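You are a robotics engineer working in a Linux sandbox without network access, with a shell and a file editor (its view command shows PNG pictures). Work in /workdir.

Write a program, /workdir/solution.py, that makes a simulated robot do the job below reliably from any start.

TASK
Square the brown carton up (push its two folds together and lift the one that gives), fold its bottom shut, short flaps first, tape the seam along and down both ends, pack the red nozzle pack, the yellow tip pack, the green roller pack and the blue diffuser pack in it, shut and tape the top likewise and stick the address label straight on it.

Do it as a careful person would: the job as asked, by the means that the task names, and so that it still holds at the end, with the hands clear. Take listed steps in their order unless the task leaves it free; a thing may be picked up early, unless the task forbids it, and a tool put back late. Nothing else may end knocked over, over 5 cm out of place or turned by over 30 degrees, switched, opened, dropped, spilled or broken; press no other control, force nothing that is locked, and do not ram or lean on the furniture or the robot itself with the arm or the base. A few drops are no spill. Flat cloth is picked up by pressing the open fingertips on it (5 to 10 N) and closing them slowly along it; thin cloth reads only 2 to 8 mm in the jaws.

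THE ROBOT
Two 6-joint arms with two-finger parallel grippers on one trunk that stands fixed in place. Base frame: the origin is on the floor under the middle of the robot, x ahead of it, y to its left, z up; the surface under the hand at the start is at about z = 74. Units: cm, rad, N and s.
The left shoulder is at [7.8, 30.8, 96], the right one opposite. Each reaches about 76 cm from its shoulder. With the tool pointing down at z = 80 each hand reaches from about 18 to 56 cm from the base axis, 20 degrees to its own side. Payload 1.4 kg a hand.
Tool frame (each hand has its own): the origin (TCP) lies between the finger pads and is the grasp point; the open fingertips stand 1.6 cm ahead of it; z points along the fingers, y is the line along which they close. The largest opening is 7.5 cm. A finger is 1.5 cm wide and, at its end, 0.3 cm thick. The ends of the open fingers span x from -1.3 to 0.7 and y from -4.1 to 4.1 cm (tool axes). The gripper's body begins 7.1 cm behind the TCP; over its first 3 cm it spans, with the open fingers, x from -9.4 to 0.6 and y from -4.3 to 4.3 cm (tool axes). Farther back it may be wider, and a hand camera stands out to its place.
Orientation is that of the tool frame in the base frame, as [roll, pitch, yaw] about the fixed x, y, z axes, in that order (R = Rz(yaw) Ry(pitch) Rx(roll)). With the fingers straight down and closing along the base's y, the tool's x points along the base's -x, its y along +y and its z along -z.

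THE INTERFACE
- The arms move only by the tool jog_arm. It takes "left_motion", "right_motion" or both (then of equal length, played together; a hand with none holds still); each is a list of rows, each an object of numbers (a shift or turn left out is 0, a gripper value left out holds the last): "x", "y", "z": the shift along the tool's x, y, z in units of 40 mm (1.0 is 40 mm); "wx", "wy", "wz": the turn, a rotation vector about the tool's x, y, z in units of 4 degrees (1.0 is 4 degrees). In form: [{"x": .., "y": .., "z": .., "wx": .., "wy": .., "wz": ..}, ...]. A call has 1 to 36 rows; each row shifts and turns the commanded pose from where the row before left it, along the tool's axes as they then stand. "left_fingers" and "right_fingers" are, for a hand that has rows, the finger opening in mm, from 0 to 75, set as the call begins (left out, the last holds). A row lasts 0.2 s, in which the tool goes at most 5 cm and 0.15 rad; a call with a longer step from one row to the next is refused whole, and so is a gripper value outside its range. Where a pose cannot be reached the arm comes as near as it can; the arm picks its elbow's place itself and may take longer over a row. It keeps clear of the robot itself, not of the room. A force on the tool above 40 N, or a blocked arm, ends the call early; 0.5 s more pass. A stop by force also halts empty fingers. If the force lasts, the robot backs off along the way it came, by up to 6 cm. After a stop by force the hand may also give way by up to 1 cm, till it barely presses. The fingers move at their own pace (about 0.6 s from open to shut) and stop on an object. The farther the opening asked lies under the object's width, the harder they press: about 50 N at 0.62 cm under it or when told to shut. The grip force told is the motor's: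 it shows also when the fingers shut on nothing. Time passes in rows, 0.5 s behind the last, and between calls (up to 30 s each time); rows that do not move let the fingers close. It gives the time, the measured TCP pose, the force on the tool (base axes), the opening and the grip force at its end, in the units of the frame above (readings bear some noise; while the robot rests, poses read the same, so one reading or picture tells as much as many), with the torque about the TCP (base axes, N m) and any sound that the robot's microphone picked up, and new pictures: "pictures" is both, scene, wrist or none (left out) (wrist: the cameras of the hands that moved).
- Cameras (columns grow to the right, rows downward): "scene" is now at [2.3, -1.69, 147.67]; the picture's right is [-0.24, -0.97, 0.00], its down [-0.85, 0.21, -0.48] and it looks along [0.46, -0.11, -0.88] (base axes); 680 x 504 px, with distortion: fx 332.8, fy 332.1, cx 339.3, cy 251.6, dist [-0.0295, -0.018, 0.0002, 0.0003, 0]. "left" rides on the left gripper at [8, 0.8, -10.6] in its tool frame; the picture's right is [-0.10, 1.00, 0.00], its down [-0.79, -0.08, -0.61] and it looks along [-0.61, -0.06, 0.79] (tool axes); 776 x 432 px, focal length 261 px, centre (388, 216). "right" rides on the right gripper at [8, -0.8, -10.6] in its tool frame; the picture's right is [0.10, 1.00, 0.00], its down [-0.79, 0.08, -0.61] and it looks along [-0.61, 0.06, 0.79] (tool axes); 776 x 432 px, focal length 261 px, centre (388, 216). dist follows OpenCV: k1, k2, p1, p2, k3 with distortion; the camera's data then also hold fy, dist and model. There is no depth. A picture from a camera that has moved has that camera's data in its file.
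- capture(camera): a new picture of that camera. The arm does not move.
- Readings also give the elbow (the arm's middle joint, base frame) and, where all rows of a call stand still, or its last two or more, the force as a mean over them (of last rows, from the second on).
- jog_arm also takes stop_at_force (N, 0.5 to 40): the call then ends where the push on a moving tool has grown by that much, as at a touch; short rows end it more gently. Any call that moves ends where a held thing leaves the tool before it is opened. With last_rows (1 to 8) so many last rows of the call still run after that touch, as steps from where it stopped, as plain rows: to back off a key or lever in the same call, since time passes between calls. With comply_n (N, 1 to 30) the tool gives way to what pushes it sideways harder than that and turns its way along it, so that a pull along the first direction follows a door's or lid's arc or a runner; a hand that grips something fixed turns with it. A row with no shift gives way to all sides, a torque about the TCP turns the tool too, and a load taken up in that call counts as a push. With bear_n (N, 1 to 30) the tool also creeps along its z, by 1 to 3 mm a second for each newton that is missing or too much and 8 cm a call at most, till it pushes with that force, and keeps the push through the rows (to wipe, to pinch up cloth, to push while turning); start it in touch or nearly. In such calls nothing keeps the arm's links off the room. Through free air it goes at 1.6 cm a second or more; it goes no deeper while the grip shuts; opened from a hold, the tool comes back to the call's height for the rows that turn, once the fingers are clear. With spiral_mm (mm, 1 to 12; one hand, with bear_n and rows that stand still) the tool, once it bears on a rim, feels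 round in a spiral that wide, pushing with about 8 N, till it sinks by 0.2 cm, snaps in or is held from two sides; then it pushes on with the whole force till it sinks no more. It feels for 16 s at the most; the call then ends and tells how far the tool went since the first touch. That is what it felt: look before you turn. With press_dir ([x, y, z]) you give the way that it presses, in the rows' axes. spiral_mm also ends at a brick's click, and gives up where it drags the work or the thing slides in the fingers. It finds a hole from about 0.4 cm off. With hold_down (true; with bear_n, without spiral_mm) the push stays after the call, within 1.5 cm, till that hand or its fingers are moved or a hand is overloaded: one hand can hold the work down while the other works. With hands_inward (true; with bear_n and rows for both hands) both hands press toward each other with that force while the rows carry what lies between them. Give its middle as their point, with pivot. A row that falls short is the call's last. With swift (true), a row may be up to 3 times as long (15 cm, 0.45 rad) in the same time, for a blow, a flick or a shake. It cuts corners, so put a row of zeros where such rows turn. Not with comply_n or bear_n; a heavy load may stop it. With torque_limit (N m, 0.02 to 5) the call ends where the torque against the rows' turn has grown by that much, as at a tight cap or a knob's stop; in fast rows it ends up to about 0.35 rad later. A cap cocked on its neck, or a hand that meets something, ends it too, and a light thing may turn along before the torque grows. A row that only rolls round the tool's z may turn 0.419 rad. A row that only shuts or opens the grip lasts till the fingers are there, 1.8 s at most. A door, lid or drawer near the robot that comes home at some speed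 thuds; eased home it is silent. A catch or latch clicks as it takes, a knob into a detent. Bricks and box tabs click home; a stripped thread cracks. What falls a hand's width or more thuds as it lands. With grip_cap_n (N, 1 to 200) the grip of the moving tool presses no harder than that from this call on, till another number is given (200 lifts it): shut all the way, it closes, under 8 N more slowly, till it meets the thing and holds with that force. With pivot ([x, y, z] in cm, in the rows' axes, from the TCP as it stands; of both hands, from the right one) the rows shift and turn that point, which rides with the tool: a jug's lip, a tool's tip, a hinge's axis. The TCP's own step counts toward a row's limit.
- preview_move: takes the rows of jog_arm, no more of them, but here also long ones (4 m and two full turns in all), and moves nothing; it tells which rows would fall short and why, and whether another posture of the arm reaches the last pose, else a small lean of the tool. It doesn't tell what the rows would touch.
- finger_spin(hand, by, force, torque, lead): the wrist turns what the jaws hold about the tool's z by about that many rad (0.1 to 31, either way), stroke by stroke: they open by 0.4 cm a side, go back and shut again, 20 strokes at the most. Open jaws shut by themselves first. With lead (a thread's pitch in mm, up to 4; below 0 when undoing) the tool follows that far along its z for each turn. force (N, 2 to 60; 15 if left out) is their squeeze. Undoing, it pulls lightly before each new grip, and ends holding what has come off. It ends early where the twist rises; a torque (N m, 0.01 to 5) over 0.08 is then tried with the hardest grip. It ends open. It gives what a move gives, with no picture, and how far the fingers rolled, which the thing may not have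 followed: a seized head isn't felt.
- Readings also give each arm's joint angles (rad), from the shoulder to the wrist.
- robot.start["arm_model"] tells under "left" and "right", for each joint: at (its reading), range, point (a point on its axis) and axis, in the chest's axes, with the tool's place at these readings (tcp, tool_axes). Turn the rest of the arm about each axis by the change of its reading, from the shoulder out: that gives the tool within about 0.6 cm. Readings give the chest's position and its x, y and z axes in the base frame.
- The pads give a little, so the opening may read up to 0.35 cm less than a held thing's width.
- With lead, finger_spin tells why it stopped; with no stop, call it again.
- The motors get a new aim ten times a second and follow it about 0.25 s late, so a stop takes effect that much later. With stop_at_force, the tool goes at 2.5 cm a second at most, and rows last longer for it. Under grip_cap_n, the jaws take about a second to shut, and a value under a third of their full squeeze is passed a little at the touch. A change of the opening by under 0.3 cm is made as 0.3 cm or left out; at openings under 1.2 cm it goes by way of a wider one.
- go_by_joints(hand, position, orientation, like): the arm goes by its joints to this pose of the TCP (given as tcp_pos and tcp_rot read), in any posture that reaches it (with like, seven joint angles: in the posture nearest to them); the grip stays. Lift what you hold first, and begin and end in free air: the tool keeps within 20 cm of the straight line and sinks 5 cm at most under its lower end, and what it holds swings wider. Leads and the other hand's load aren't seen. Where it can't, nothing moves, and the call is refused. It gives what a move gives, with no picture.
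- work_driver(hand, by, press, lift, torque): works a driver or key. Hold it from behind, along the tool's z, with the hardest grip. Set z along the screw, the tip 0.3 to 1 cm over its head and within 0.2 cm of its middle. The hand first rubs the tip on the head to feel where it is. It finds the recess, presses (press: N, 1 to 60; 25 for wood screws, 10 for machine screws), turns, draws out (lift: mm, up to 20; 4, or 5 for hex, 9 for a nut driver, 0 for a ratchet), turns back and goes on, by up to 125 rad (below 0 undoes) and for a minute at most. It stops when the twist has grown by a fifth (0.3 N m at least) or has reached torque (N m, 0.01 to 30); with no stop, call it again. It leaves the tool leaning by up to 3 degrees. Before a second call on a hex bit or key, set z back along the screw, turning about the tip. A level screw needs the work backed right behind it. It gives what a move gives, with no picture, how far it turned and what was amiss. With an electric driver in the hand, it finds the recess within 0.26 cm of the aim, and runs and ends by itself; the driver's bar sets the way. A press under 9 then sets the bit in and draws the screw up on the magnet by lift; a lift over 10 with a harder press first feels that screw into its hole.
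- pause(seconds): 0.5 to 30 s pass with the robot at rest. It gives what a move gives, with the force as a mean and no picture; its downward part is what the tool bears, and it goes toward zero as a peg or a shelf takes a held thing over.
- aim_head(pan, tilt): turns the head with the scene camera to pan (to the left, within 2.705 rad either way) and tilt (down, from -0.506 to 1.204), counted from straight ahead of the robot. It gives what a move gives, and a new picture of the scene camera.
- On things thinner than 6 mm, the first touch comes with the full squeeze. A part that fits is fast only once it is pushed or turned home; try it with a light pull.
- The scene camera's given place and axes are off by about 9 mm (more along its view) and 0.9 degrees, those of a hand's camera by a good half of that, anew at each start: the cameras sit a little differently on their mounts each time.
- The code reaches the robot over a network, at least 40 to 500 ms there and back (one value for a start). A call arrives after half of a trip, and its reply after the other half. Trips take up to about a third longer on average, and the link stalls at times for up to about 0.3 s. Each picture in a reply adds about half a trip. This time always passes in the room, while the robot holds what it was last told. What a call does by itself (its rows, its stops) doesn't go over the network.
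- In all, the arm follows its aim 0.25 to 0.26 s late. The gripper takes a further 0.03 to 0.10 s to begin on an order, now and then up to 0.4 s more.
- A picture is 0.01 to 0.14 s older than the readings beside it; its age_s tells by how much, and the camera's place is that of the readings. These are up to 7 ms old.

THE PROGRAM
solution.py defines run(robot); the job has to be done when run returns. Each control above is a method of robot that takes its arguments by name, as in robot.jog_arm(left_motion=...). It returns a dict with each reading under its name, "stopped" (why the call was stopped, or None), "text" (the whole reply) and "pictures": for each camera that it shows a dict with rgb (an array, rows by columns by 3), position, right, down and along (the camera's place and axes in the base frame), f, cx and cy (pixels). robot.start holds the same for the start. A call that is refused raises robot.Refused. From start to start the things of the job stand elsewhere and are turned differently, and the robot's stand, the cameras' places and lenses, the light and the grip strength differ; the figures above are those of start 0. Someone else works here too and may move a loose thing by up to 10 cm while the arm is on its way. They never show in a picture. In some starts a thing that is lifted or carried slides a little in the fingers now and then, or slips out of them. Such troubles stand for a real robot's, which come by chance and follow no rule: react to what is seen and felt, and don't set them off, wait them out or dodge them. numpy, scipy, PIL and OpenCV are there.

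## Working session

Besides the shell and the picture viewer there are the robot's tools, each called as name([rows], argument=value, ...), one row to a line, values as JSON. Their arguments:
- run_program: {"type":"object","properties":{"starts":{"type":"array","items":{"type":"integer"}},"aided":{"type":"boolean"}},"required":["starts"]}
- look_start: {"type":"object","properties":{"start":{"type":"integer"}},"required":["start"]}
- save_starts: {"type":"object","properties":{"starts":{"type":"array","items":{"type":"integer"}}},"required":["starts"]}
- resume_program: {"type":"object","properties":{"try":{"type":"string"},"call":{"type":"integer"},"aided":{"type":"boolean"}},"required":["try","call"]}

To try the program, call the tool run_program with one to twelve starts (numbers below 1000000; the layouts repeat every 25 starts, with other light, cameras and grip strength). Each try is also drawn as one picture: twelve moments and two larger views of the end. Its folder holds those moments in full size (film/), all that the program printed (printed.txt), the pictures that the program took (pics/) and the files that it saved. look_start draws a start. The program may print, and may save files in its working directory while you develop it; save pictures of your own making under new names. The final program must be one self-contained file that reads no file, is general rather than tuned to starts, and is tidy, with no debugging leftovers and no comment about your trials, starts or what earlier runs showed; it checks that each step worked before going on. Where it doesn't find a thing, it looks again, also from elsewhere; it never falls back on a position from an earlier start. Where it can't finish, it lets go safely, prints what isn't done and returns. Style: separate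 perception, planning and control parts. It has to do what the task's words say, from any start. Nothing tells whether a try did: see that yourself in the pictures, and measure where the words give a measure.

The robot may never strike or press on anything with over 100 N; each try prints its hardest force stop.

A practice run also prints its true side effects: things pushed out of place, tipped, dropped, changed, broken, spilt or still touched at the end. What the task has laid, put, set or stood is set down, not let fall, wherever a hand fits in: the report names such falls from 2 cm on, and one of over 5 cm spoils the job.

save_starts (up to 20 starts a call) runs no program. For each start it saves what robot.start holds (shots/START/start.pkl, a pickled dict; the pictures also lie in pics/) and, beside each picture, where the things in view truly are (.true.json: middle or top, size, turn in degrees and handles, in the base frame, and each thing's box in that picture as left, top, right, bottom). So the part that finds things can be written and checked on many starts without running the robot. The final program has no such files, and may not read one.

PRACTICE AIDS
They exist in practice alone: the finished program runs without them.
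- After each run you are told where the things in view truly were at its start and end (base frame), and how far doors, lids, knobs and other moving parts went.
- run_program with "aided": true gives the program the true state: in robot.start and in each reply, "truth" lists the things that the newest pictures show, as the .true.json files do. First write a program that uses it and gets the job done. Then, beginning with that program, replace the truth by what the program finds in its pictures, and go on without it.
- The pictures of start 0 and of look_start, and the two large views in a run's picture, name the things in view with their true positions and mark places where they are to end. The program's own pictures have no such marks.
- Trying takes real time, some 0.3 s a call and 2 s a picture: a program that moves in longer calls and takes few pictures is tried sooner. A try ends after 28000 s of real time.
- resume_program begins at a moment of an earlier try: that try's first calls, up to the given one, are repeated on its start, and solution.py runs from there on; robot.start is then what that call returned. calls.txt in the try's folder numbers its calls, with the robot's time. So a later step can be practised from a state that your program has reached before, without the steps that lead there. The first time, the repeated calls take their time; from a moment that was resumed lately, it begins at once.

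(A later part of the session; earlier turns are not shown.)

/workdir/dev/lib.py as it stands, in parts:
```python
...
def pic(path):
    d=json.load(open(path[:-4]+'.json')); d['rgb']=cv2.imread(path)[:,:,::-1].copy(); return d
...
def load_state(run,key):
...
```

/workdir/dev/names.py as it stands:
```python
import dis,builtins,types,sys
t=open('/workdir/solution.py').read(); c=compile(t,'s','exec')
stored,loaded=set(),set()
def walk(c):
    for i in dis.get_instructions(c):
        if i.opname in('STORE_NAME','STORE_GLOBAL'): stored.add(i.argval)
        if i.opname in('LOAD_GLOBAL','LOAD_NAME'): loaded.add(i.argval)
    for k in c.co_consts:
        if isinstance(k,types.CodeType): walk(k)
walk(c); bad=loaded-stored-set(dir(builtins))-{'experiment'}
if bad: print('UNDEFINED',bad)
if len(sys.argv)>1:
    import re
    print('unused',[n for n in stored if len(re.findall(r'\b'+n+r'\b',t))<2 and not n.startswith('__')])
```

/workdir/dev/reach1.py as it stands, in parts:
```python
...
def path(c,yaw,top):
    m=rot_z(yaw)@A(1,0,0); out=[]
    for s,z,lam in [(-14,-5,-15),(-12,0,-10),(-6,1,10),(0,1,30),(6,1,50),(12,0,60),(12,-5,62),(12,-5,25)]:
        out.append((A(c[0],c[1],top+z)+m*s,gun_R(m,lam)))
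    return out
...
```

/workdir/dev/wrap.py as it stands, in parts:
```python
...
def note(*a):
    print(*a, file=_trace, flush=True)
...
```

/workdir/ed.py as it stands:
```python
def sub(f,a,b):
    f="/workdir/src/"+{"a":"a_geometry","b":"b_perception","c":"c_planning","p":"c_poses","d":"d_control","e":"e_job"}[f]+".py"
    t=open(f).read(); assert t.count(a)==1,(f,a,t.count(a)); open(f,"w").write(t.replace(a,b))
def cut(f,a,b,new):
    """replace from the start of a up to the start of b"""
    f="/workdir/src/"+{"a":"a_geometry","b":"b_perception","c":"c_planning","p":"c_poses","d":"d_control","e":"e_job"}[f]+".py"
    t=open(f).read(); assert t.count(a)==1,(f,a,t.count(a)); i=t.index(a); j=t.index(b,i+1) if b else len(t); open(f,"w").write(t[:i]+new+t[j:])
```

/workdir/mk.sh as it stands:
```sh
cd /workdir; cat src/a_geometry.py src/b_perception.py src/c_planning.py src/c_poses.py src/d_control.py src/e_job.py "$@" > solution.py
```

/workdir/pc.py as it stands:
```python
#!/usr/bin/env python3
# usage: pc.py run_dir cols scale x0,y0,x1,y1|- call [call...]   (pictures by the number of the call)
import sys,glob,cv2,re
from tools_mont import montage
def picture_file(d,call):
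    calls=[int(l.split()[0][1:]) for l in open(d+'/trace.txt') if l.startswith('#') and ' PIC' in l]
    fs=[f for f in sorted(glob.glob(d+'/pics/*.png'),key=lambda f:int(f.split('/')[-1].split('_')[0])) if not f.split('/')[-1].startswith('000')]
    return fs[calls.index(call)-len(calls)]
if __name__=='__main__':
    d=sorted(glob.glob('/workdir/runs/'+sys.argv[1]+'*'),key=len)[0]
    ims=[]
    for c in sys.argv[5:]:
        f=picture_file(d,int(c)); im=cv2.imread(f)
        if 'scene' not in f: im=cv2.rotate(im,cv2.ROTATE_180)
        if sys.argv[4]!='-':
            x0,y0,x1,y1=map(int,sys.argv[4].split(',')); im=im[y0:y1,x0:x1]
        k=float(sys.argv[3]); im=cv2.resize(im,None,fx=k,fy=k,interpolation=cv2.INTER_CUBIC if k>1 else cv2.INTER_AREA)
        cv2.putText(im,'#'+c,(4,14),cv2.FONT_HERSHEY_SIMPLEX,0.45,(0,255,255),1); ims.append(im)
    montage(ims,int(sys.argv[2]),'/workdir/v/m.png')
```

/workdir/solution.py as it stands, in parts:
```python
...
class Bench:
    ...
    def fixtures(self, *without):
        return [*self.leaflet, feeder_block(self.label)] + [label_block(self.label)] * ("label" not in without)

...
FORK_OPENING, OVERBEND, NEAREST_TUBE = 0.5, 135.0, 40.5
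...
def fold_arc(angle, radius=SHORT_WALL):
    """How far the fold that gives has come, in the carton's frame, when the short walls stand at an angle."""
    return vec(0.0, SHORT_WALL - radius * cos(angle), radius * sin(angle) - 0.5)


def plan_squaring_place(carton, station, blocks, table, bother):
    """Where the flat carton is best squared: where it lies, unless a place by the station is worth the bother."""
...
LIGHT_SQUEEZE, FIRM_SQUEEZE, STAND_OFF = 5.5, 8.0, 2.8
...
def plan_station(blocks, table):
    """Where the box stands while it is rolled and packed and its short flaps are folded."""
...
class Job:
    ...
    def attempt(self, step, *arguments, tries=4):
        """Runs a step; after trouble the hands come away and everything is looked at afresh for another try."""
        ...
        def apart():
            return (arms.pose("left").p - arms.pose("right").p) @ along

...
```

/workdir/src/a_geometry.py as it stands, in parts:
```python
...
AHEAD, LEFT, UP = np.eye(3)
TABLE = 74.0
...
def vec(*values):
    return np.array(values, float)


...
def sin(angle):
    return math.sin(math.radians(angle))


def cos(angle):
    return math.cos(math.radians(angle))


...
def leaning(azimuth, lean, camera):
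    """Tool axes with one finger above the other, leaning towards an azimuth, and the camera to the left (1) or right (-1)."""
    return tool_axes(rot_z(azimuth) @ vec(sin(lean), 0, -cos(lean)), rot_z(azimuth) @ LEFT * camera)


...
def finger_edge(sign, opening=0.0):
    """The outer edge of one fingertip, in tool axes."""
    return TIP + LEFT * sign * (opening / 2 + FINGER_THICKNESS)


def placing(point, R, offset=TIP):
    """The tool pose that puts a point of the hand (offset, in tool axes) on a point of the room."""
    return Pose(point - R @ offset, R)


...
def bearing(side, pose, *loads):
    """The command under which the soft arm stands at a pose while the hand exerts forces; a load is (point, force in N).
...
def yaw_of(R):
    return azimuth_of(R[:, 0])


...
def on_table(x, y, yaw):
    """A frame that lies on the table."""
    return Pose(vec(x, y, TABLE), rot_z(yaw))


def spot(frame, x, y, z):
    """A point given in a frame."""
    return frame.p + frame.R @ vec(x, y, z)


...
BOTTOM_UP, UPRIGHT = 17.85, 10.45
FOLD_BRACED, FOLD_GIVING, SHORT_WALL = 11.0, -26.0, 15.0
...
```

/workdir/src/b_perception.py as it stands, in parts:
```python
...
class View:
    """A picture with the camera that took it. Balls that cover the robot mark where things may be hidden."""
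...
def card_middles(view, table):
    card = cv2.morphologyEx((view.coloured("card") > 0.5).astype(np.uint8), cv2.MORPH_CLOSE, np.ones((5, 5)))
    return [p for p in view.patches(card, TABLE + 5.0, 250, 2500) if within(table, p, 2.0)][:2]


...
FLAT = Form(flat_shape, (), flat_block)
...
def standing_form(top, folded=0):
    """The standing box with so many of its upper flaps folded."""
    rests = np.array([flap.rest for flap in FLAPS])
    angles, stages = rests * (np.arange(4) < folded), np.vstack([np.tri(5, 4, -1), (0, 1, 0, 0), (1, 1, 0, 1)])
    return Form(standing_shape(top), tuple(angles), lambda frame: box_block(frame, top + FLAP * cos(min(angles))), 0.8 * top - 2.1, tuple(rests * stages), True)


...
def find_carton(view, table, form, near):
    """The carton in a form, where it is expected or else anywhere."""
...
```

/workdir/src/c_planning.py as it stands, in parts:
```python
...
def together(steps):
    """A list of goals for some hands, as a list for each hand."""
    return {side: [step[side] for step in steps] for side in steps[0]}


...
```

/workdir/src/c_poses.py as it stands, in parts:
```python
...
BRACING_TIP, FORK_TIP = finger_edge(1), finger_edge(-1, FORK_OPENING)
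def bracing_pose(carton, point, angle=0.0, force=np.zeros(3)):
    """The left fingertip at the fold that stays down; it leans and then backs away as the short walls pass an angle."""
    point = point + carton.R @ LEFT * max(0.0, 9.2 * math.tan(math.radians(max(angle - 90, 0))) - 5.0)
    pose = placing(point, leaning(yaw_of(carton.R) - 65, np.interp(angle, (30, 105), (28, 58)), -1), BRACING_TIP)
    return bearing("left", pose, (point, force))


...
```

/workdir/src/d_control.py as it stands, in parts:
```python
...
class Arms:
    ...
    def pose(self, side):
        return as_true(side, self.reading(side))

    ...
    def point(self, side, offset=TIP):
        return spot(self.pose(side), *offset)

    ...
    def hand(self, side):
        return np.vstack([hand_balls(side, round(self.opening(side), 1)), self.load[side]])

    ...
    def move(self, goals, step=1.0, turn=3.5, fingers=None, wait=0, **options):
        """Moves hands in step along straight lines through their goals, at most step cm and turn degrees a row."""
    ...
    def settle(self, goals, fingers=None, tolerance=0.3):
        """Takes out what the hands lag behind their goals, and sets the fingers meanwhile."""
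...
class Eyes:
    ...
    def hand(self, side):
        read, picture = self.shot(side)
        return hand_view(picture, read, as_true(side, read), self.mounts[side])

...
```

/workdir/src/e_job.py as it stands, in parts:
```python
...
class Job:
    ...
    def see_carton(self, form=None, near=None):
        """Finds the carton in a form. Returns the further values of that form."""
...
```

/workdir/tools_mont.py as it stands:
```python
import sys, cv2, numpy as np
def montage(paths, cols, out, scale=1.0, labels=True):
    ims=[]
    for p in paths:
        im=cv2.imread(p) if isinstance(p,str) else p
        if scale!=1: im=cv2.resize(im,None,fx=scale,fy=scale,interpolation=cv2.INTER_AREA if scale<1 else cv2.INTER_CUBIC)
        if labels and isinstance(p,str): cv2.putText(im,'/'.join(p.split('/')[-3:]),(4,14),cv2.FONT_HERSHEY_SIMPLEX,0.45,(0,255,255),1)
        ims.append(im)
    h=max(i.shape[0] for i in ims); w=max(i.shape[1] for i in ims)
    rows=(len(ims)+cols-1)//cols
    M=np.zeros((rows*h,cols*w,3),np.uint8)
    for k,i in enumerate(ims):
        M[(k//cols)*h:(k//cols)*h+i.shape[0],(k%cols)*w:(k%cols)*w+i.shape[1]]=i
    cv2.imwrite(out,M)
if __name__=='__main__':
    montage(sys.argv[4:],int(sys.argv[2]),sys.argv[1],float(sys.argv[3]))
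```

```bash
cd /workdir && cat mkdev.py; ls -t dev/x*.py | head -3; cat $(ls -t dev/x*.py | head -1); cat dev/harness.py 2>/dev/null | head -150; sed -n 1,58p src/c_poses.py
```

```text
#!/usr/bin/env python3
# mkdev.py [stop_after] [run step|cNN|nNN] [extras]
import sys,glob,pickle,base64,subprocess
subprocess.run(['sh','/workdir/mk.sh','dev/wrap.py']+sys.argv[4:])
t=open('/workdir/solution.py').read()
if len(sys.argv)>1 and sys.argv[1]!='-': t=t.replace('STOP_AFTER = None','STOP_AFTER = '+sys.argv[1])
if len(sys.argv)>3 and sys.argv[2]!='-':
    d=glob.glob(f'/workdir/runs/{sys.argv[2]}*')[0]; S=pickle.load(open(d+'/states.pkl','rb')); key=sys.argv[3]
    if key[0]=='n':
        n=int(key[1:]); L={e[0]:e for e in pickle.load(open(d+'/log.pkl','rb'))}
        s=list(max((s for s in S.values() if s[1]<=n),key=lambda s:s[1])); s[1]=n
        k=max(k for k in L if k<=n and 'left_tcp_pos' in L[k][3]); s[3]={a:b for a,b in L[k][3].items() if a!='truth'}
        aim=L[min(n+1,max(L))][4]
        s[2][1]['arms'][1]['aim']=('@dict',{h:('@nt','Pose',[('@np',v.tolist(),v.shape) for v in a]) for h,a in aim.items()})
        s[2][1]['eyes'][1]['head']=None
    else: s=S[int(key) if key.isdigit() else key]
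    t=t.replace('RESUME = None','RESUME = '+repr(base64.b64encode(pickle.dumps(tuple(s),2)).decode())); print('resume',d,'call',s[1])
open('/workdir/solution.py','w').write(t); compile(t,'solution.py','exec')
subprocess.run(['python3','/workdir/dev/names.py'])
dev/x42.py
dev/x41.py
dev/x40.py
def experiment(job, proxy):
    arms, bench = job.arms, job.bench
    job.look_round()
    rnd = np.random.default_rng(1)
    middle = flat_block(bench.carton).centre
    for side in SIDES:
        got = []
        for _ in range(4000):
            R = pointing(rnd.uniform(0, 65), rnd.uniform(-180, 180), rnd.uniform(-100, 100))
            cam = middle - R @ vec(-0.3, 0, 0.954) * rnd.uniform(26, 38)
            pose = Pose(cam - R @ vec(8, 0, -10.6), R)
            if pose.p[2] > TABLE + 7 and fitness(side, [pose], hand_balls(side, 0.0), [*bench.blocks(), *ROBOT_BLOCKS]) > 0.1:
                got.append(pose)
        qs = np.array([solve_joints(side, p)[0] for p in got])
        chosen = [0]
        while len(chosen) < 12:
            chosen.append(int(np.argmax(np.min(np.linalg.norm(qs[:, None] - qs[chosen][None], axis=2), axis=1))))
        order = [chosen.pop(0)]
        while chosen:
            k = min(chosen, key=lambda k: norm(qs[k] - qs[order[-1]])); chosen.remove(k); order.append(k)
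        for k in order:
            try:
                arms.travel({side: got[k]}, bench.blocks())
                arms.settle({side: got[k]})
                job.eyes.hand(side)
            except Trouble as t:
                print(t)
        job.park()
    job.see_carton()


# --- The flat carton ---

def plan_views(side, carton, blocks, count=6):
    """Poses from which a hand's camera looks down on the flat carton, in postures that differ as much as they can."""
    middle, poses = flat_block(carton).centre, []
    for lean, swing, twist, distance in itertools.product((-10, 15, 40, 60), (-70, -35, 0, 35, 70), (-110, -55, 0, 55, 110), (28, 36, 44)):
        R = pointing(lean, azimuth_from(side, middle) + swing) @ rot_z(twist)
        sight = R @ unit(vec(-0.42, 0.0, 0.91))
        pose = placing(middle - distance * sight, R, CAMERA_HEAD)
        room = clearance(arm_balls(side, pose, hand_balls(side, 0.0)), [*blocks, TABLE_BLOCK, *ROBOT_BLOCKS])
        if sight[2] < -0.45 and room > 6.0 and reach_margin(side, pose) > 0.1:
            poses.append(pose)
    joints, chosen = np.array([solve_joints(side, pose)[0] for pose in [PARKED[side], *poses]]), [0]
    apart = np.linalg.norm(joints[:, None] - joints, axis=2)
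    for _ in range(min(count, len(poses))):
        chosen.append(apart[:, chosen].min(axis=1).argmax())
    order = min(itertools.permutations(chosen[1:]), key=lambda order: apart[(0, *order), (*order, 0)].sum())
    return [poses[k - 1] for k in order]


# A fingertip that presses on something flat: where (in that thing's frame) and how the hand leans.
Press = namedtuple("Press", "point lean swing camera")
LEANS = tuple(itertools.product((25, 35, 45, 55, 62, 68), (0, -30, 30), (-1, 1)))


def press_pose(side, frame, press, height=0.0, force=None):
    point = spot(frame, *press.point) + UP * height
    pose = placing(point, leaning(azimuth_from(side, point) + press.swing, press.lean, press.camera), finger_edge(-press.camera))
    return pose if force is None else bearing(side, pose, (point, force))


def plan_press(side, frames, points, blocks, table, touched=()):
    """How a fingertip can press on one of the points of a flat thing all along its frames."""
    def rate(press):
        if not all(within(table, spot(frame, *press.point), 2.5) for frame in frames):
            return -1.0
        poses = [press_pose(side, frame, press) for frame in frames] + [press_pose(side, frames[0], press, 3.0)]
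        return fitness(side, poses, hand_balls(side, 0.0), blocks, touched)

    return best_of([Press(point, *lean) for point in points for lean in LEANS], rate,
                   lambda press: 0.001 * (abs(press.lean - 35) + abs(press.swing)) + 0.01 * (press.camera != INWARD[side])
                   + 0.01 * points.index(press.point))


def plan_pull(pack, blocks, table):
    """Frames and a press by which a fingertip, hooked over a pack's far edge, draws it nearer; None if there are none."""
    for side in sorted(SIDES, key=lambda side: norm(pack.p - SHOULDER[side])):
        for swing in (0, 25, -25):
            away = rot_z(azimuth_from(side, pack.p) + swing) @ AHEAD
            frames = sweep(pack, shifted(pack, -3.5 * away), 3)
            edge = 0.5 / np.abs(pack.R.T @ away / pack.size).max()
            if min(gap_between(block_on(frame, pack.size), blocks) for frame in frames[1:]) > 0.5:
                press = plan_press(side, frames, [tuple(pack.R.T @ away * (edge + 1.3) + UP * (pack.size[2] - 0.4))], blocks, table)
                if press:
                    return frames, {side: press}
    return None
```

```bash
cd /workdir/dev && cat > t104.py <<'E'
from lib import *
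b,j=load_state('116_start104',2)
print(b.table)
import glob
for c,form,near in ((215,standing_form(BOTTOM_UP),j['station']),(221,b.form,b.carton)):
    p=pic(glob.glob(f'/workdir/runs/116_start104/pics/{c}_scene.png')[0])
    v=View(p,j['mounts']['scene'] if 'mounts' in j else np.zeros(6))
    print(card_middles(v,b.table))
    print(find_carton(v,b.table,form,near))
print(j.keys())
E
python3 t104.py; ./pc.py 116_start104 2 1 - 80 215
```

```text
Block(centre=array([ 57.6, -19.7,  74. ]), R=array([[ 1., -0.,  0.],
       [ 0.,  1.,  0.],
       [ 0.,  0.,  1.]]), half=array([34.4, 64.5,  0. ]))Traceback (most recent call last):
  File "/workdir/dev/t104.py", line 6, in <module>
    p=pic(glob.glob(f'/workdir/runs/116_start104/pics/{c}_scene.png')[0])
          ~~~~~~~~~~~~~~~~~~~~~~~~~~~~~~~~~~~~~~~~~~~~~~~~~~~~~~~~~~~^^^
IndexError: list index out of range
bash: ./pc.py: No such file or directory
```

```bash
cd /workdir && ls runs/116_start104/pics | tail -50 | tr '\n' ' '; ls; cat pc.py; cat dev/wrap.py
```

```text
200_scene.json 200_scene.png 201_scene.json 201_scene.png 204_scene.json 204_scene.png 208_scene.json 208_scene.png 211_scene.json 211_scene.png 220_scene.json 220_scene.png 221_scene.json 221_scene.png 224_scene.json 224_scene.png 233_scene.json 233_scene.png 234_scene.json 234_scene.png 238_scene.json 238_scene.png 246_scene.json 246_scene.png 247_scene.json 247_scene.png 250_scene.json 250_scene.png 251_scene.json 251_scene.png 252_scene.json 252_scene.png 253_scene.json 253_scene.png 256_scene.json 256_scene.png 257_scene.json 257_scene.png 258_scene.json 258_scene.png 259_scene.json 259_scene.png 262_scene.json 262_scene.png 263_scene.json 263_scene.png 264_scene.json 264_scene.png 265_scene.json 265_scene.png aims.py
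dev
dry.py
ed.py
mk.sh
mkdev.py
pc.py
pics
runs
sc.py
shots
solution.py
src
src_bak1
src_bak10
src_bak11
src_bak12
src_bak13
src_bak2
src_bak3
src_bak4
src_bak5
src_bak6
src_bak7
src_bak8
src_bak9
src_old
stack.py
stack2.py
start0
tools_mont.py
tr.sh
v
#!/usr/bin/env python3
# usage: pc.py run_dir cols scale x0,y0,x1,y1|- call [call...]   (pictures by the number of the call)
import sys,glob,cv2,re
from tools_mont import montage
def picture_file(d,call):
    calls=[int(l.split()[0][1:]) for l in open(d+'/trace.txt') if l.startswith('#') and ' PIC' in l]
    fs=[f for f in sorted(glob.glob(d+'/pics/*.png'),key=lambda f:int(f.split('/')[-1].split('_')[0])) if not f.split('/')[-1].startswith('000')]
    return fs[calls.index(call)-len(calls)]
if __name__=='__main__':
    d=sorted(glob.glob('/workdir/runs/'+sys.argv[1]+'*'),key=len)[0]
    ims=[]
    for c in sys.argv[5:]:
        f=picture_file(d,int(c)); im=cv2.imread(f)
        if 'scene' not in f: im=cv2.rotate(im,cv2.ROTATE_180)
        if sys.argv[4]!='-':
            x0,y0,x1,y1=map(int,sys.argv[4].split(',')); im=im[y0:y1,x0:x1]
        k=float(sys.argv[3]); im=cv2.resize(im,None,fx=k,fy=k,interpolation=cv2.INTER_CUBIC if k>1 else cv2.INTER_AREA)
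        cv2.putText(im,'#'+c,(4,14),cv2.FONT_HERSHEY_SIMPLEX,0.45,(0,255,255),1); ims.append(im)
    montage(ims,int(sys.argv[2]),'/workdir/v/m.png')


# ---------------------------------------------------------------- development wrapper
import re, pickle, sys, base64, traceback, time as _time
np.set_printoptions(precision=1, suppress=True, linewidth=200)
STOP_AFTER = None
RESUME = None
FORMS = {id(FLAT): ("FLAT",), id(LYING): ("LYING",)}
_KEEP = []
def _described(f):
    def g(*a):
        form = f(*a); _KEEP.append(form); FORMS[id(form)] = (f.__name__, a); return form
    return g
tube_form, standing_form, shut_form = _described(tube_form), _described(standing_form), _described(shut_form)
_trace = open("trace.txt", "w")
def note(*a):
    print(*a, file=_trace, flush=True)
def _chain():
    f, names = sys._getframe(2), []
    while f:
        n = f.f_code.co_name
        if n not in ("send", "<genexpr>", "<lambda>", "attempt", "run", "<module>", "call", "_attempt", "_w", "<listcomp>", "<dictcomp>") and "solution" in f.f_code.co_filename: names.append(n)
        f = f.f_back
    return "<".join(names[:4])
def _short(name):
    name = name.replace("brown carton", "C").replace("address ", "").replace("red tape ", "")
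    if "flap" in name: w = name.split(); return w[1][0] + w[2][0].upper()
    if "left wall" in name: return "th"
    if "pack" in name: return name.split()[0]
    return name
class Proxy:
    def __init__(s, robot):
        s.robot, s.start, s.Refused, s.n, s.T, s.log, s.pics, s.shown, s.cpu = robot, robot.start, robot.Refused, 0, {}, [], 0, {}, _time.process_time()
        s.arms = None; s.t = 0
    def __getattr__(s, name):
        def call(**k):
            cpu = _time.process_time() - s.cpu
            try: x = getattr(s.robot, name)(**k)
            except s.Refused as e:
                note("REFUSED", _chain(), e); raise
            s.cpu = _time.process_time()
            s.n += 1; s.t = x.get("time_s", s.t)
            line = "#%d %.0f %s%s" % (s.n, s.t, _chain(), " cpu%.0f" % cpu if cpu > 3 else "")
            if x.get("pictures"): s.pics += len(x["pictures"]); line += " PIC"
            for h in SIDES:
                if h + "_motion" in k:
                    line += " %s%s F%s g%.1f" % (h[0].upper(), as_true(h, Pose(np.array(x[h + "_tcp_pos"]), Rotation.from_euler("xyz", x[h + "_tcp_rot"]).as_matrix())).p, np.round(x[h + "_contact_force"]).astype(int), x[h + "_finger_gap"])
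            if x.get("stopped"): line += " STOPPED " + str(x["stopped"])
            if "out of reach" in x.get("text", ""): line += " SHORT"
            if x.get("heard"): line += " HEARD " + str(x["heard"])
            for t in x.get("truth") or []:
                key = _short(t["name"]); s.T[key] = t
                if "wall" in key or "inside" in key: continue
                v = np.array([t["now"] / 3.0]) if "now" in t else np.r_[np.array(t.get("centre", t.get("top"))) * 3, t.get("yaw", 0) / 2, t.get("tilt", 0) / 2]
                if key not in s.shown or np.abs(v - s.shown[key]).max() > 1:
                    s.shown[key] = v
                    line += " | %s=%s" % (key, "%.0f" % t["now"] if "now" in t else "%s,%.0f,t%.0f" % (np.array(t.get("centre", t.get("top"))), t.get("yaw", 0), t.get("tilt", 0)))
            note(re.sub(r"\[ +", "[", re.sub(r" +", " ", line)))
            s.log.append((s.n, name, _chain(), {k: v for k, v in x.items() if k != "pictures"}, s.arms and {h: tuple(a) for h, a in s.arms.aim.items()}))
            return x
        return call
def true_box(proxy):
    t = proxy.T["C"]; return np.array(t["centre"]), t["yaw"], t["tilt"]
def _frame(f): return "(%.1f,%.1f,%.0f)" % (f.p[0], f.p[1], yaw_of(f.R))
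_expect = expect
def expect(c, t):
    if not c: note("TROUBLE", t, "@", sys._getframe(1).f_code.co_name, "<", sys._getframe(2).f_code.co_name)
    return _expect(c, t)
def _logged(name):
    f = globals()[name]
    def _w(*a, **k):
        r = f(*a, **k)
        note("   ", name, k.get("name", a[1] if len(a) > 1 and isinstance(a[1], str) else ""), "%s misfit %.2f seen %.2f" % (_frame(r.values) + str(r.values.size) if isinstance(r.values, Pack) else r.values, r.misfit, r.seen) if isinstance(r, Fit) else r)
        return r
    globals()[name] = _w
for _n in ("find_carton", "find_flat_carton", "find_pack", "find_gun", "find_label", "find_pack_below", "find_roller", "taped_share", "find_stuck_label", "top_face", "find_roller_end", "shows_inside", "find_flap_gap", "calibrate_arm", "flap_lightness"):
    _logged(_n)
def _plain(x):
    if isinstance(x, Form): return ("@form", FORMS[id(x)])
    if isinstance(x, tuple) and hasattr(x, "_fields"): return ("@nt", type(x).__name__, [_plain(v) for v in x])
    if isinstance(x, np.ndarray): return ("@np", x.tolist(), x.shape)
    if isinstance(x, (list, tuple)): return ("@" + type(x).__name__, [_plain(v) for v in x])
    if isinstance(x, dict): return ("@dict", {k: _plain(v) for k, v in x.items()})
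    if isinstance(x, np.generic): return x.item()
    return x
def _full(x):
    if not isinstance(x, tuple): return x
    if x[0] == "@form": return globals()[x[1][0]](*x[1][1]) if len(x[1]) > 1 else globals()[x[1][0]]
    if x[0] == "@nt": return globals()[x[1]](*[_full(v) for v in x[2]])
    if x[0] == "@np": return np.array(x[1], float).reshape(x[2])
    if x[0] == "@dict": return {k: _full(v) for k, v in x[1].items()}
    return {"@list": list, "@tuple": tuple}[x[0]](_full(v) for v in x[1])
def _state(job):
    skip = ("arms", "eyes", "bench", "robot", "reply"); job.errors = dict(ARM_ERROR)
    return _plain({k: {a: b for a, b in vars(o).items() if a not in skip and not callable(b)} for k, o in (("job", job), ("arms", job.arms), ("eyes", job.eyes), ("bench", job.bench))})
def run(robot):
    proxy = Proxy(robot); job = Job(proxy); proxy.arms = job.arms
    steps, first, states = job.steps(), 0, {}
    if RESUME:
        first, proxy.n, state, reply = pickle.loads(base64.b64decode(RESUME))
        for k, o in (("job", job), ("arms", job.arms), ("eyes", job.eyes), ("bench", job.bench)): vars(o).update(_full(state)[k])
        job.arms.reply = reply; ARM_ERROR.update(job.errors)
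    result = "DONE"
    def keep(key, number):
        states[key] = (number, proxy.n, _state(job), {k: v for k, v in job.arms.reply.items() if k not in ("pictures", "truth")})
        pickle.dump(states, open("states.pkl", "wb"))
    attempt = job.attempt
    def _attempt(step, *a, **k):
        keep("c%d" % proxy.n, -1); note("--- attempt", step.__name__, "at call", proxy.n); return attempt(step, *a, **k)
    job.attempt = _attempt; steps = job.steps(); job.keep = lambda: (keep("c%d" % proxy.n, -1), note("--- kept at call", proxy.n))
    if "experiment" in globals(): steps, first = [("experiment", lambda: experiment(job, proxy))], 0
    try:
        for number, (name, step) in list(enumerate(steps))[first:]:
            note("=== STEP", number, name, "at call", proxy.n)
            keep(number, number)
            if STOP_AFTER is not None and number > STOP_AFTER: result = "HALTED before " + name; break
            try: step()
            except Trouble as trouble:
                result = "FAILED %s: %s" % (name, trouble)
                with contextlib.suppress(Trouble): job.free_hands()
                break
            if name.startswith('finding'):
                b = job.bench
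                note("    table", corners(b.table)[:, 0].min(), corners(b.table)[:, 1].max(), "leaflet", [l.centre for l in b.leaflet], "mount", job.eyes.mounts["scene"] * vec(10, 10, 10, 1000, 1000, 1000))
                for h in SIDES: note("    ARM", h, np.degrees(ARM_ERROR[h][:6]), ARM_ERROR[h][6:], job.eyes.mounts[h][:3], np.degrees(job.eyes.mounts[h][3:]))
    except Exception:
        note(traceback.format_exc()); result = "CRASH " + traceback.format_exc().splitlines()[-1]
    note(result); _trace.close()
    pickle.dump(proxy.log, open("log.pkl", "wb"))
    troubles = [l.strip()[8:] for l in open("trace.txt") if l.startswith("TROUBLE")]
    print(result, "| %.0f s, %d calls, %d pics |" % (proxy.t, proxy.n, proxy.pics), troubles)
```

```bash
cd /workdir && sed -n 76,90p runs/116_start104/calls.txt | cut -c1-150; tail -2 runs/116_start104/calls.txt | cut -c1-150; cd dev; cat > t104.py <<'E'
from lib import *
sys.path.insert(0,'/workdir')
from pc import picture_file
b,j=load_state('116_start104',2)
for c,form,near in ((215,standing_form(BOTTOM_UP),j['station']),(221,b.form,b.carton)):
    p=pic(picture_file('/workdir/runs/116_start104',c))
    v=View(p)
    print(card_middles(v,b.table))
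    print(find_carton(v,b.table,form,near))
E
python3 t104.py; cd ..; ./pc.py 116_start104 2 1 - 80 215; grep -n "def finger_edge" -A8 src/*.py; grep -n "def leaning" -A8 src/*.py;  grep -n "def bearing" -A28 src/*.py; grep -n "FOLD_BRACED.*=" src/a_geometry.py
```

```text
76 190.3 s jog_arm
77 190.7 s capture
78 196.7 s jog_arm
79 198.3 s jog_arm
80 198.7 s capture
81 201.4 s jog_arm
82 204.0 s jog_arm
83 208.0 s jog_arm
84 211.4 s jog_arm
85 212.5 s go_by_joints
86 213.5 s go_by_joints
87 214.6 s jog_arm
88 219.7 s jog_arm
89 220.1 s capture
90 220.7 s capture
235 678.2 s jog_arm
236 679.2 s jog_arm
[array([49.32, -3.49, 79.  ])]
Fit(values=array([43.16, -2.01,  0.46, 89.55, -4.39,  4.87,  6.55]), misfit=np.float64(0.052174702074889605), seen=np.float64(0.9507591797229448))
[array([49.59, -3.39, 79.  ])]
Fit(values=array([47.79,  0.89,  1.  , 68.79]), misfit=np.float64(0.06862786123781228), seen=np.float64(0.9523580365736285))
src/a_geometry.py:99:def finger_edge(sign, opening=0.0):
src/a_geometry.py-100-    """The outer edge of one fingertip, in tool axes."""
src/a_geometry.py-101-    return TIP + LEFT * sign * (opening / 2 + FINGER_THICKNESS)
src/a_geometry.py-102-
src/a_geometry.py-103-
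src/a_geometry.py-104-def placing(point, R, offset=TIP):
src/a_geometry.py-105-    """The tool pose that puts a point of the hand (offset, in tool axes) on a point of the room."""
src/a_geometry.py-106-    return Pose(point - R @ offset, R)
src/a_geometry.py-107-
src/a_geometry.py:90:def leaning(azimuth, lean, camera):
src/a_geometry.py-91-    """Tool axes with one finger above the other, leaning towards an azimuth, and the camera to the left (1) or right (-1)."""
src/a_geometry.py-92-    return tool_axes(rot_z(azimuth) @ vec(sin(lean), 0, -cos(lean)), rot_z(azimuth) @ LEFT * camera)
src/a_geometry.py-93-
src/a_geometry.py-94-
src/a_geometry.py-95-TIP = vec(0.0, 0.0, 1.6)
src/a_geometry.py-96-FINGER_THICKNESS, FULL_OPENING = 0.3, 7.5
src/a_geometry.py-97-
src/a_geometry.py-98-
src/a_geometry.py:217:def bearing(side, pose, *loads):
src/a_geometry.py-218-    """The command under which the soft arm stands at a pose while the hand exerts forces; a load is (point, force in N).
src/a_geometry.py-219-    The forces are lessened where the hand would lag so far that the arm counts as blocked."""
src/a_geometry.py-220-    q = solve_joints(side, pose)[0]
src/a_geometry.py-221-    places, axes, tool = arm_chain(side, q)
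src/a_geometry.py-222-    give = sum(np.einsum("ij,ij->i", np.cross((point - places) / 100.0, force), axes) for point, force in loads) / JOINT_STIFFNESS
src/a_geometry.py-223-    moved = arm_chain(side, q + give)[2]
src/a_geometry.py-224-    lag = norm(moved.p - tool.p)
src/a_geometry.py-225-    if lag > MOST_LAG[side] - 2.0:
src/a_geometry.py-226-        allowed = MOST_LAG[side] - np.clip(norm(arm_chain(side, q + give, NO_ERROR)[2].p - tool.p) - lag, 0.0, 2.0)
src/a_geometry.py-227-        moved = arm_chain(side, q + give * min(allowed / lag, 1.0))[2]
src/a_geometry.py-228-    return Pose(pose.p + moved.p - tool.p, moved.R @ tool.R.T @ pose.R)
src/a_geometry.py-229-
src/a_geometry.py-230-
src/a_geometry.py-231-def azimuth_of(way):
src/a_geometry.py-232-    return math.degrees(math.atan2(way[1], way[0]))
src/a_geometry.py-233-
src/a_geometry.py-234-
src/a_geometry.py-235-def yaw_of(R):
src/a_geometry.py-236-    return azimuth_of(R[:, 0])
src/a_geometry.py-237-
src/a_geometry.py-238-
src/a_geometry.py-239-def azimuth_from(side, point):
src/a_geometry.py-240-    """The direction in which an arm stretches towards a point."""
src/a_geometry.py-241-    return azimuth_of(point - SHOULDER[side])
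src/a_geometry.py-242-
src/a_geometry.py-243-
src/a_geometry.py-244-def on_table(x, y, yaw):
src/a_geometry.py-245-    """A frame that lies on the table."""
304:FOLD_BRACED, FOLD_GIVING, SHORT_WALL = 11.0, -26.0, 15.0
```

View /workdir/v/m.png

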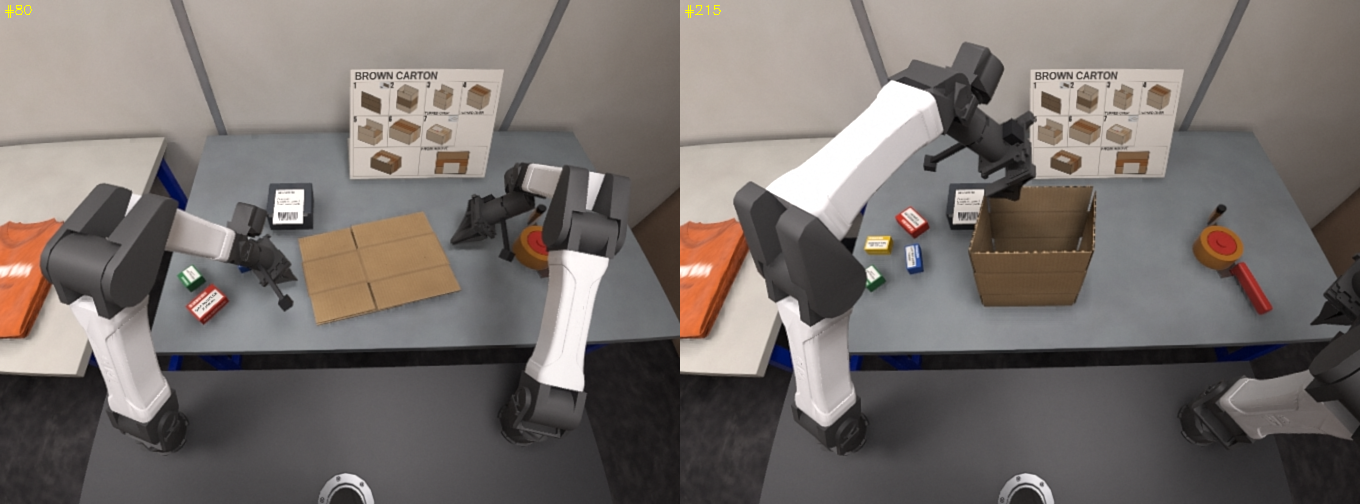

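```bash
cd /workdir && cat > dev/x43.py <<'E'
def experiment(job, proxy):
    global FORK_OPENING, FORK_TIP, fork_pose
    arms, bench = job.arms, job.bench
    bench.carton = on_table(43.6, -2.0, 13.1); bench.form = FLAT
    for name in ("green", "yellow", "red"): bench.packs.pop(name, None)
    job.see_carton()
    for opening, lean, swing in ((0.5, 40, 65), (1.2, 40, 65), (0.5, 52, 65), (1.2, 52, 65), (0.5, 28, 65), (0.5, 40, 80), (0.9, 46, 72)):
        note("VARIANT", opening, lean, swing)
        FORK_OPENING = opening; FORK_TIP = finger_edge(-1, opening)
        def fork_pose(carton, point, force=np.zeros(3), lean=lean, swing=swing):
            return bearing("right", placing(point, leaning(yaw_of(carton.R) + swing, lean, 1), FORK_TIP), (point, force))
        carton = bench.carton
        along = carton.R @ LEFT
        def hands(gap, left_height, right_height):
            return {"left": bracing_pose(carton, spot(carton, -0.5, FOLD_BRACED + gap[0], left_height)),
                    "right": fork_pose(carton, spot(carton, -0.5, FOLD_GIVING - gap[1], right_height))}
        def tips():
            return arms.point("left", BRACING_TIP), arms.point("right", FORK_TIP)
        def tell():
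            l, r = (carton.R.T @ (t - carton.p) for t in tips())
            th = proxy.T["th"]["now"]
            note("   TIPS", l, r, "th", th, "fold at", vec(FOLD_GIVING + 15 - 15 * cos(th), 15 * sin(th)), "C", proxy.T["C"].get("tilt"))
        try:
            goals = hands((2.3, 3.0), 2.5, 2.5)
            arms.move(hands((3.3, 4.0), 2.5, 2.5), step=1.5, fingers={"right": opening}); arms.settle(goals)
            arms.move(hands((2.3, 3.0), -1.3, -1.3), step=0.5)
            left_floor, right_floor = (tip[2] - TABLE for tip in tips()); tell()
            arms.move(together([hands((2.3, 3.0), left_floor + 0.4, right_floor + 0.3), hands((-0.2, -0.7), left_floor + 0.2, right_floor + 0.1)]), step=0.7)
            braced, giving = (vec(*tip[:2], TABLE + floor) for tip, floor in zip(tips(), (left_floor, right_floor))); tell()
            job.eyes.hand("right")
            for steps in (((4, 0.0), (7, 1.5), (10, 3.0)), ((13, 4.0), (15, 5.5), (15, 7.0))):
                arms.move(together([{"left": bracing_pose(carton, braced, 0, -along * 0.7 * force - UP * 7.0),
                                     "right": fork_pose(carton, giving + UP * lift, along * force - UP * (force * lift / 37 if lift else 2.0))}
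                                    for force, lift in steps]), step=0.6, turn=2.0); tell()
                job.eyes.hand("right")
        except Trouble as t:
            note("failed", t)
        try:
            arms.move({"left": arms.pose("left"), "right": [arms.pose("right"), fork_pose(carton, spot(carton, -0.5, FOLD_GIVING - 2.0, 5.0)), hands((3.3, 4.0), 2.5, 2.5)["right"]]}, step=1.5)
            arms.move(hands((3.3, 4.0), 2.5, 2.5), step=1.5)
        except Trouble as t:
            note("failed", t)
        job.see_carton(FLAT)
E
./mkdev.py - 116_start104 n80 dev/x43.py
```

```text
resume /workdir/runs/116_start104 call 80
```

resume_program(try="116_start104", call=80, aided=true)

```text
start 104: the program ran to its end; ended at 355 s after 91 calls; force stops 0; side effects: none; picture: runs/117_start104/film.png
truly, at the start (base frame, cm): brown carton middle [41.4, -6.8, 74.2], turned -93.0 degrees; red nozzle pack middle [61.3, -0.6, 75.5], turned 33.0 degrees; brown carton inside top [36.9, -6.6, 81.8], turned -93.0 degrees; yellow tip pack middle [41.9, 13.9, 75.4], turned -52.0 degrees; green roller pack middle [30.9, 11.7, 75.6], turned 7.0 degrees; blue diffuser pack middle [47.0, 24.9, 75.5], turned -159.0 degrees; address label middle [59.0, 13.0, 81.5], turned -90.0 degrees; brown carton front bottom flap middle [32.5, -6.4, 74.2], turned to 0.0 degrees (shut 90.0, open 0.0); brown carton left bottom flap middle [33.1, -2.9, 74.8], turned to 0.0 degrees (shut 90.0, open 0.0); brown carton back bottom flap middle [31.8, -21.4, 75.1], turned to 0.0 degrees (shut 90.0, open 0.0); brown carton left wall middle [41.6, -3.3, 74.8], turned to 2.0 degrees (shut 90.0, open 0.0); brown carton back wall middle [40.7, -21.8, 75.1], turned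 to 178.0 degrees (shut 90.0, open 0.0); brown carton left top flap middle [50.0, -3.7, 74.8], turned to 0.0 degrees (shut 90.0, open 0.0); brown carton front top flap middle [50.3, -7.2, 74.2], turned to 0.0 degrees (shut 90.0, open 0.0); brown carton back top flap middle [49.6, -22.2, 75.1], turned to 0.0 degrees (shut 90.0, open 0.0); label feeder middle [61.6, 13.0, 77.7], turned -90.0 degrees
truly, at the end (base frame, cm): brown carton middle [45.6, -13.6, 74.2], turned -75.0 degrees; red nozzle pack middle [34.2, 31.9, 75.5], turned -42.0 degrees; brown carton inside top [41.3, -14.8, 81.8], turned -75.0 degrees; yellow tip pack middle [51.1, 37.4, 75.4], turned -91.0 degrees; green roller pack middle [41.1, 37.3, 75.6], turned 43.0 degrees; blue diffuser pack middle [47.0, 24.9, 75.5], turned -159.0 degrees; address label middle [59.0, 13.0, 81.5], turned -90.0 degrees; brown carton right wall middle [50.4, -31.1, 76.7], turned to 19.8 degrees (shut 90.0, open 0.0); brown carton right bottom flap middle [42.2, -33.3, 76.7], turned to -0.1 degrees (shut 90.0, open 0.0); brown carton left wall middle [44.6, -9.7, 77.1], turned to 19.8 degrees (shut 90.0, open 0.0); brown carton back wall middle [49.3, -27.2, 79.7], turned to 160.2 degrees (shut 90.0, open 0.0); brown carton back bottom flap middle [40.7, -29.6, 79.6], turned to 0.0 degrees (shut 90.0, open 0.0); brown carton left bottom flap middle [36.4, -12.0, 77.1], turned to 0.0 degrees (shut 90.0, open 0.0); red tape gun middle [43.8, -53.7, 76.9], turned 10.0 degrees; brown carton left top flap middle [52.7, -7.5, 77.1], turned to 0.0 degrees (shut 90.0, open 0.0); brown carton back top flap middle [57.9, -24.9, 79.6], turned to 0.0 degrees (shut 90.0, open 0.0)
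truly, parts that move: brown carton front bottom flap turns from 90 (shut) to 0 (open) degrees: 0 at the start, 0 to 0.2 on the way, 0.2 at the end; brown carton left bottom flap turns from 90 (shut) to 0 (open) degrees: 0 at the start, 0 to 0 on the way, 0 at the end; brown carton back bottom flap turns from 90 (shut) to 0 (open) degrees: 0 at the start, 0 to 0 on the way, 0 at the end; brown carton left wall turns from 90 (shut) to 0 (open) degrees: 2 at the start, 2 to 56.5 on the way, 19.8 at the end; brown carton back wall turns from 90 (shut) to 0 (open) degrees: 178 at the start, 123.5 to 178 on the way, 160.2 at the end; brown carton left top flap turns from 90 (shut) to 0 (open) degrees: 0 at the start, 0 to 0 on the way, 0 at the end; brown carton front top flap turns from 90 (shut) to 0 (open) degrees: 0 at the start, 0 to 0.2 on the way, 0.2 at the end; brown carton back top flap turns from 90 (shut) to 0 (open) degrees: 0 at the start, 0 to 0 on the way, 0 at the end
DONE | 354 s, 171 calls, 29 pics | []
```

```bash
cd /workdir && grep -v "PIC\|find_\|^---" runs/117_start104/trace.txt | cut -c1-170 | sed 's/move<experiment//' | grep -A12 VARIANT | grep "VARIANT\|TIPS\|fail" ; grep -n "PIC" runs/117_start104/trace.txt | cut -c1-60 | head -12
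```

```text
VARIANT 0.5 40 65
   TIPS [-0.5 13.4 -0.2] [ -0.3 -29.    0.1] th 2.0 fold at [-26.    0.5] C 0
   TIPS [-0.7 11.8  0. ] [ -0.3 -26.8   0.3] th 2.0 fold at [-26.    0.5] C 0
   TIPS [-0.7 11.8  0. ] [ -0.6 -26.3   2.8] th 2.3 fold at [-26.    0.6] C 4
   TIPS [-0.7 11.8  0. ] [ -1.2 -24.1   7.6] th 31.8 fold at [-23.7   7.9] C 0
VARIANT 1.2 40 65
   TIPS [-0.5 13.2 -0.2] [ -0.4 -29.1   0.1] th 7.4 fold at [-25.9   1.9] C 0
   TIPS [-0.5 11.7  0.4] [ -0.4 -26.9   0.2] th 6.9 fold at [-25.9   1.8] C 0
   TIPS [-0.5 11.8 -0. ] [ -0.6 -25.6   3.7] th 21.2 fold at [-25.    5.4] C 0
   TIPS [-1.2 10.   0.2] [ -2.6 -20.4   8.2] th 19.9 fold at [-25.1   5.1] C 18
VARIANT 0.5 52 65
   TIPS [-0.5 13.2 -0.3] [ -0.4 -29.1   0.1] th 8.4 fold at [-25.8   2.2] C 0
   TIPS [-0.6 11.2  0.1] [ -0.4 -26.    0.3] th 8.7 fold at [-25.8   2.3] C 0
   TIPS [-0.7 10.9  0. ] [ -1.5 -22.9   3.8] th 22.5 fold at [-24.9   5.7] C 4
   TIPS [-1.2  9.1  0.3] [ -2.2 -20.3   7.8] th 18.7 fold at [-25.2   4.8] C 16
VARIANT 1.2 52 65
   TIPS [-0.4 13.1 -0.2] [ -0.5 -29.1   0.1] th 9.2 fold at [-25.8   2.4] C 0
   TIPS [-0.4 11.2  0.5] [ -0.5 -26.5   0.3] th 9.0 fold at [-25.8   2.3] C 0
   TIPS [-0.4 11.   0.5] [ -1.1 -24.1   3.8] th 27.3 fold at [-24.3   6.9] C 0
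   TIPS [-0.6  8.   1.4] [ -1.8 -20.6   7.8] th 17.4 fold at [-25.3   4.5] C 17
VARIANT 0.5 28 65
   TIPS [-0.5 13.2 -0.2] [ -0.5 -29.1   0.1] th 8.3 fold at [-25.8   2.2] C 0
   TIPS [-0.5 11.3  0.5] [ -0.4 -26.7   0.2] th 8.3 fold at [-25.8   2.2] C 0
   TIPS [-0.6 11.3  0.4] [ -0.5 -25.5   3.5] th 21.4 fold at [-25.    5.5] C 0
   TIPS [-0.9 10.   0.7] [ -2.1 -19.9   8.4] th 56.5 fold at [-19.3  12.5] C 1
VARIANT 0.5 40 80
   TIPS [-0.4 13.1 -0.2] [ -3.6 -26.7   0.2] th 19.6 fold at [-25.1   5. ] C 0
   TIPS [-0.4 11.   0.6] [ -2.7 -24.8   0.3] th 18.8 fold at [-25.2   4.8] C 0
   TIPS [-0.5 10.4  0.7] [ -0.4 -23.1   2.4] th 33.4 fold at [-23.5   8.3] C 0
   TIPS [-0.6  8.4  1.4] [  1.2 -21.3   5.1] th 40.4 fold at [-22.4   9.7] C 5
VARIANT 0.9 46 72
   TIPS [-0.5 13.2 -0.2] [ -4.8 -25.4   0.1] th 19.7 fold at [-25.1   5.1] C 0
   TIPS [-0.5 11.5  0.5] [ -3.9 -24.    0.2] th 20.4 fold at [-25.1   5.2] C 0
   TIPS [-0.6 10.7  0.6] [ -2.1 -22.4   1.8] th 34.1 fold at [-23.4   8.4] C 0
   TIPS [-0.7  9.   1.2] [ -0.6 -21.3   4.4] th 37.6 fold at [-22.9   9.2] C 5
2:#81 200 picture<scene<find<see_carton PIC | C=[43.4 -2.1 7
12:#87 209 shot<hand<experiment PIC | rB=0
15:#89 214 shot<hand<experiment PIC
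18:#91 217 shot<hand<experiment PIC
21:#94 222 picture<scene<find<see_carton PIC
31:#100 232 shot<hand<experiment PIC
34:#102 236 shot<hand<experiment PIC
37:#104 240 shot<hand<experiment PIC | rT=-0
40:#107 245 picture<scene<find<see_carton PIC
50:#113 255 shot<hand<experiment PIC
53:#115 259 shot<hand<experiment PIC
56:#117 262 shot<hand<experiment PIC
```

```bash
cd /workdir && PYTHONPATH=/workdir python3 - <<'E'
from ed import sub,cut
sub('p','''BRACING_TIP, FORK_TIP = finger_edge(1), finger_edge(-1, FORK_OPENING)
''','''BRACING_TIP, FORK_TIP = finger_edge(1), finger_edge(-1, FORK_OPENING)
# How the right hand leans: flat, so that the fold lies between its fingertips, or steep, for a fold that stands off the table.
FLAT_FORK, STEEP_FORK = 40.0, 26.0
''')
sub('p','''def fork_pose(carton, point, force=np.zeros(3)):
    """The right fingertips, a little apart, at the fold that gives."""
    return bearing("right", placing(point, leaning(yaw_of(carton.R) + 65, 40, 1), FORK_TIP), (point, force))
''','''def fork_pose(carton, point, slant, force=np.zeros(3)):
    """The right fingertips, a little apart, at the fold that gives."""
    return bearing("right", placing(point, leaning(yaw_of(carton.R) + 65, slant, 1), FORK_TIP), (point, force))
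''')
sub('p','''def plan_squaring_place(carton, station, blocks, table, bother):''','''def plan_squaring_place(carton, station, slant, blocks, table, bother):''')
sub('p','''        right = [fork_pose(frame, giving - 3.5 * along)] + [fork_pose(frame, giving + frame.R @ fold_arc(angle)) for angle in (60, OVERBEND)]
''','''        right = [fork_pose(frame, giving + way, slant) for way in (-3.5 * along, frame.R @ fold_arc(60), frame.R @ fold_arc(OVERBEND))]
''')
sub('e','''        self.squeeze, self.unfolded, self.fallen, self.taping_places = LIGHT_SQUEEZE, [], [], {}
''','''        self.squeeze, self.slant, self.unfolded, self.fallen, self.taping_places = LIGHT_SQUEEZE, FLAT_FORK, [], [], {}
''')
sub('e','''plan_squaring_place(bench.carton, self.station, bench.blocks''','''plan_squaring_place(bench.carton, self.station, self.slant, bench.blocks''')
sub('e','''        arms, carton = self.arms, self.bench.carton
        along = carton.R @ LEFT
''','''        arms, carton, slant = self.arms, self.bench.carton, self.slant
        along = carton.R @ LEFT
''')
sub('e','''FOLD_GIVING - gap[1], right_height))}''','''FOLD_GIVING - gap[1], right_height), slant)}''')
sub('e','''        flat = apart()
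''','''        flat, self.slant = apart(), STEEP_FORK
''')
sub('e','''giving + UP * lift, along * force''','''giving + UP * lift, slant, along * force''')
sub('e','''self.bend_over(carton, braced, giving, 40)''','''self.bend_over(carton, braced, giving, slant, 40)''')
sub('e','''        braced, giving = spot(carton, -0.5, FOLD_BRACED + 0.3, 0.3), spot(carton, -0.5, FOLD_GIVING - 0.3, 0.0)
''','''        braced, giving = spot(carton, -0.5, FOLD_BRACED + 0.3, 0.3), spot(carton, -0.5, FOLD_GIVING - 0.3, 0.0)
        slant = FLAT_FORK if lean > 45.0 else STEEP_FORK
''')
sub('e','''(fold_arc(lean) - LEFT * 3.5))}''','''(fold_arc(lean) - LEFT * 3.5), slant)}''')
sub('e','''fork_pose(carton, giving + carton.R @ fold_arc(lean))})
        self.bend_over(carton, braced, giving, int(lean))

    def bend_over(self, carton, braced, giving, start):''','''fork_pose(carton, giving + carton.R @ fold_arc(lean), slant)})
        self.bend_over(carton, braced, giving, slant, int(lean))

    def bend_over(self, carton, braced, giving, slant, start):''')
sub('e','''"right": fork_pose(carton, point, push * effort)}''','''"right": fork_pose(carton, point, slant, push * effort)}''')
E
grep -n "fork_pose\|plan_squaring_place" src/*.py dev/drysim.py | cut -c1-170
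cat > dev/x44.py <<'E'
def experiment(job, proxy):
    arms, bench = job.arms, job.bench
    job.station = job.station or plan_station(bench.fixtures(), bench.table)
    job.attempt(job.square_up, tries=3)
E
./mkdev.py - 116_start104 n105 dev/x44.py; sed -i 's/^def experiment(job, proxy):/def experiment(job, proxy):\n    job.slant = STEEP_FORK; job.bench.carton = on_table(43.1, -1.9, 11.1); job.see_things()/' solution.py; tail -7 solution.py
```

```text
src/c_poses.py:91:def fork_pose(carton, point, slant, force=np.zeros(3)):
src/c_poses.py:101:def plan_squaring_place(carton, station, slant, blocks, table, bother):
src/c_poses.py:110:        right = [fork_pose(frame, giving + way, slant) for way in (-3.5 * along, frame.R @ fold_arc(60), frame.R @ fold_arc(OVERBEND))]
src/e_job.py:278:        place = plan_squaring_place(bench.carton, self.station, self.slant, bench.blocks("carton", *PACKS), bench.table, bother)
src/e_job.py:305:                    "right": fork_pose(carton, spot(carton, -0.5, FOLD_GIVING - gap[1], right_height), slant)}
src/e_job.py:322:                                 "right": fork_pose(carton, giving + UP * lift, slant, along * force - UP * (force * lift / 37 if lift else 2.0))}
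src/e_job.py:335:                       "right": fork_pose(carton, giving + carton.R @ (fold_arc(lean) - LEFT * 3.5), slant)}, {"right": FORK_OPENING})
src/e_job.py:336:        arms.move({"left": bracing_pose(carton, braced, lean), "right": fork_pose(carton, giving + carton.R @ fold_arc(lean), slant)})
src/e_job.py:345:            return {"left": bracing_pose(carton, braced + UP * 0.4 * (angle >= 118), angle, brace), "right": fork_pose(carton, point, slant, push * effor
resume /workdir/runs/116_start104 call 105
    troubles = [l.strip()[8:] for l in open("trace.txt") if l.startswith("TROUBLE")]
    print(result, "| %.0f s, %d calls, %d pics |" % (proxy.t, proxy.n, proxy.pics), troubles)
def experiment(job, proxy):
    job.slant = STEEP_FORK; job.bench.carton = on_table(43.1, -1.9, 11.1); job.see_things()
    arms, bench = job.arms, job.bench
    job.station = job.station or plan_station(bench.fixtures(), bench.table)
    job.attempt(job.square_up, tries=3)
```

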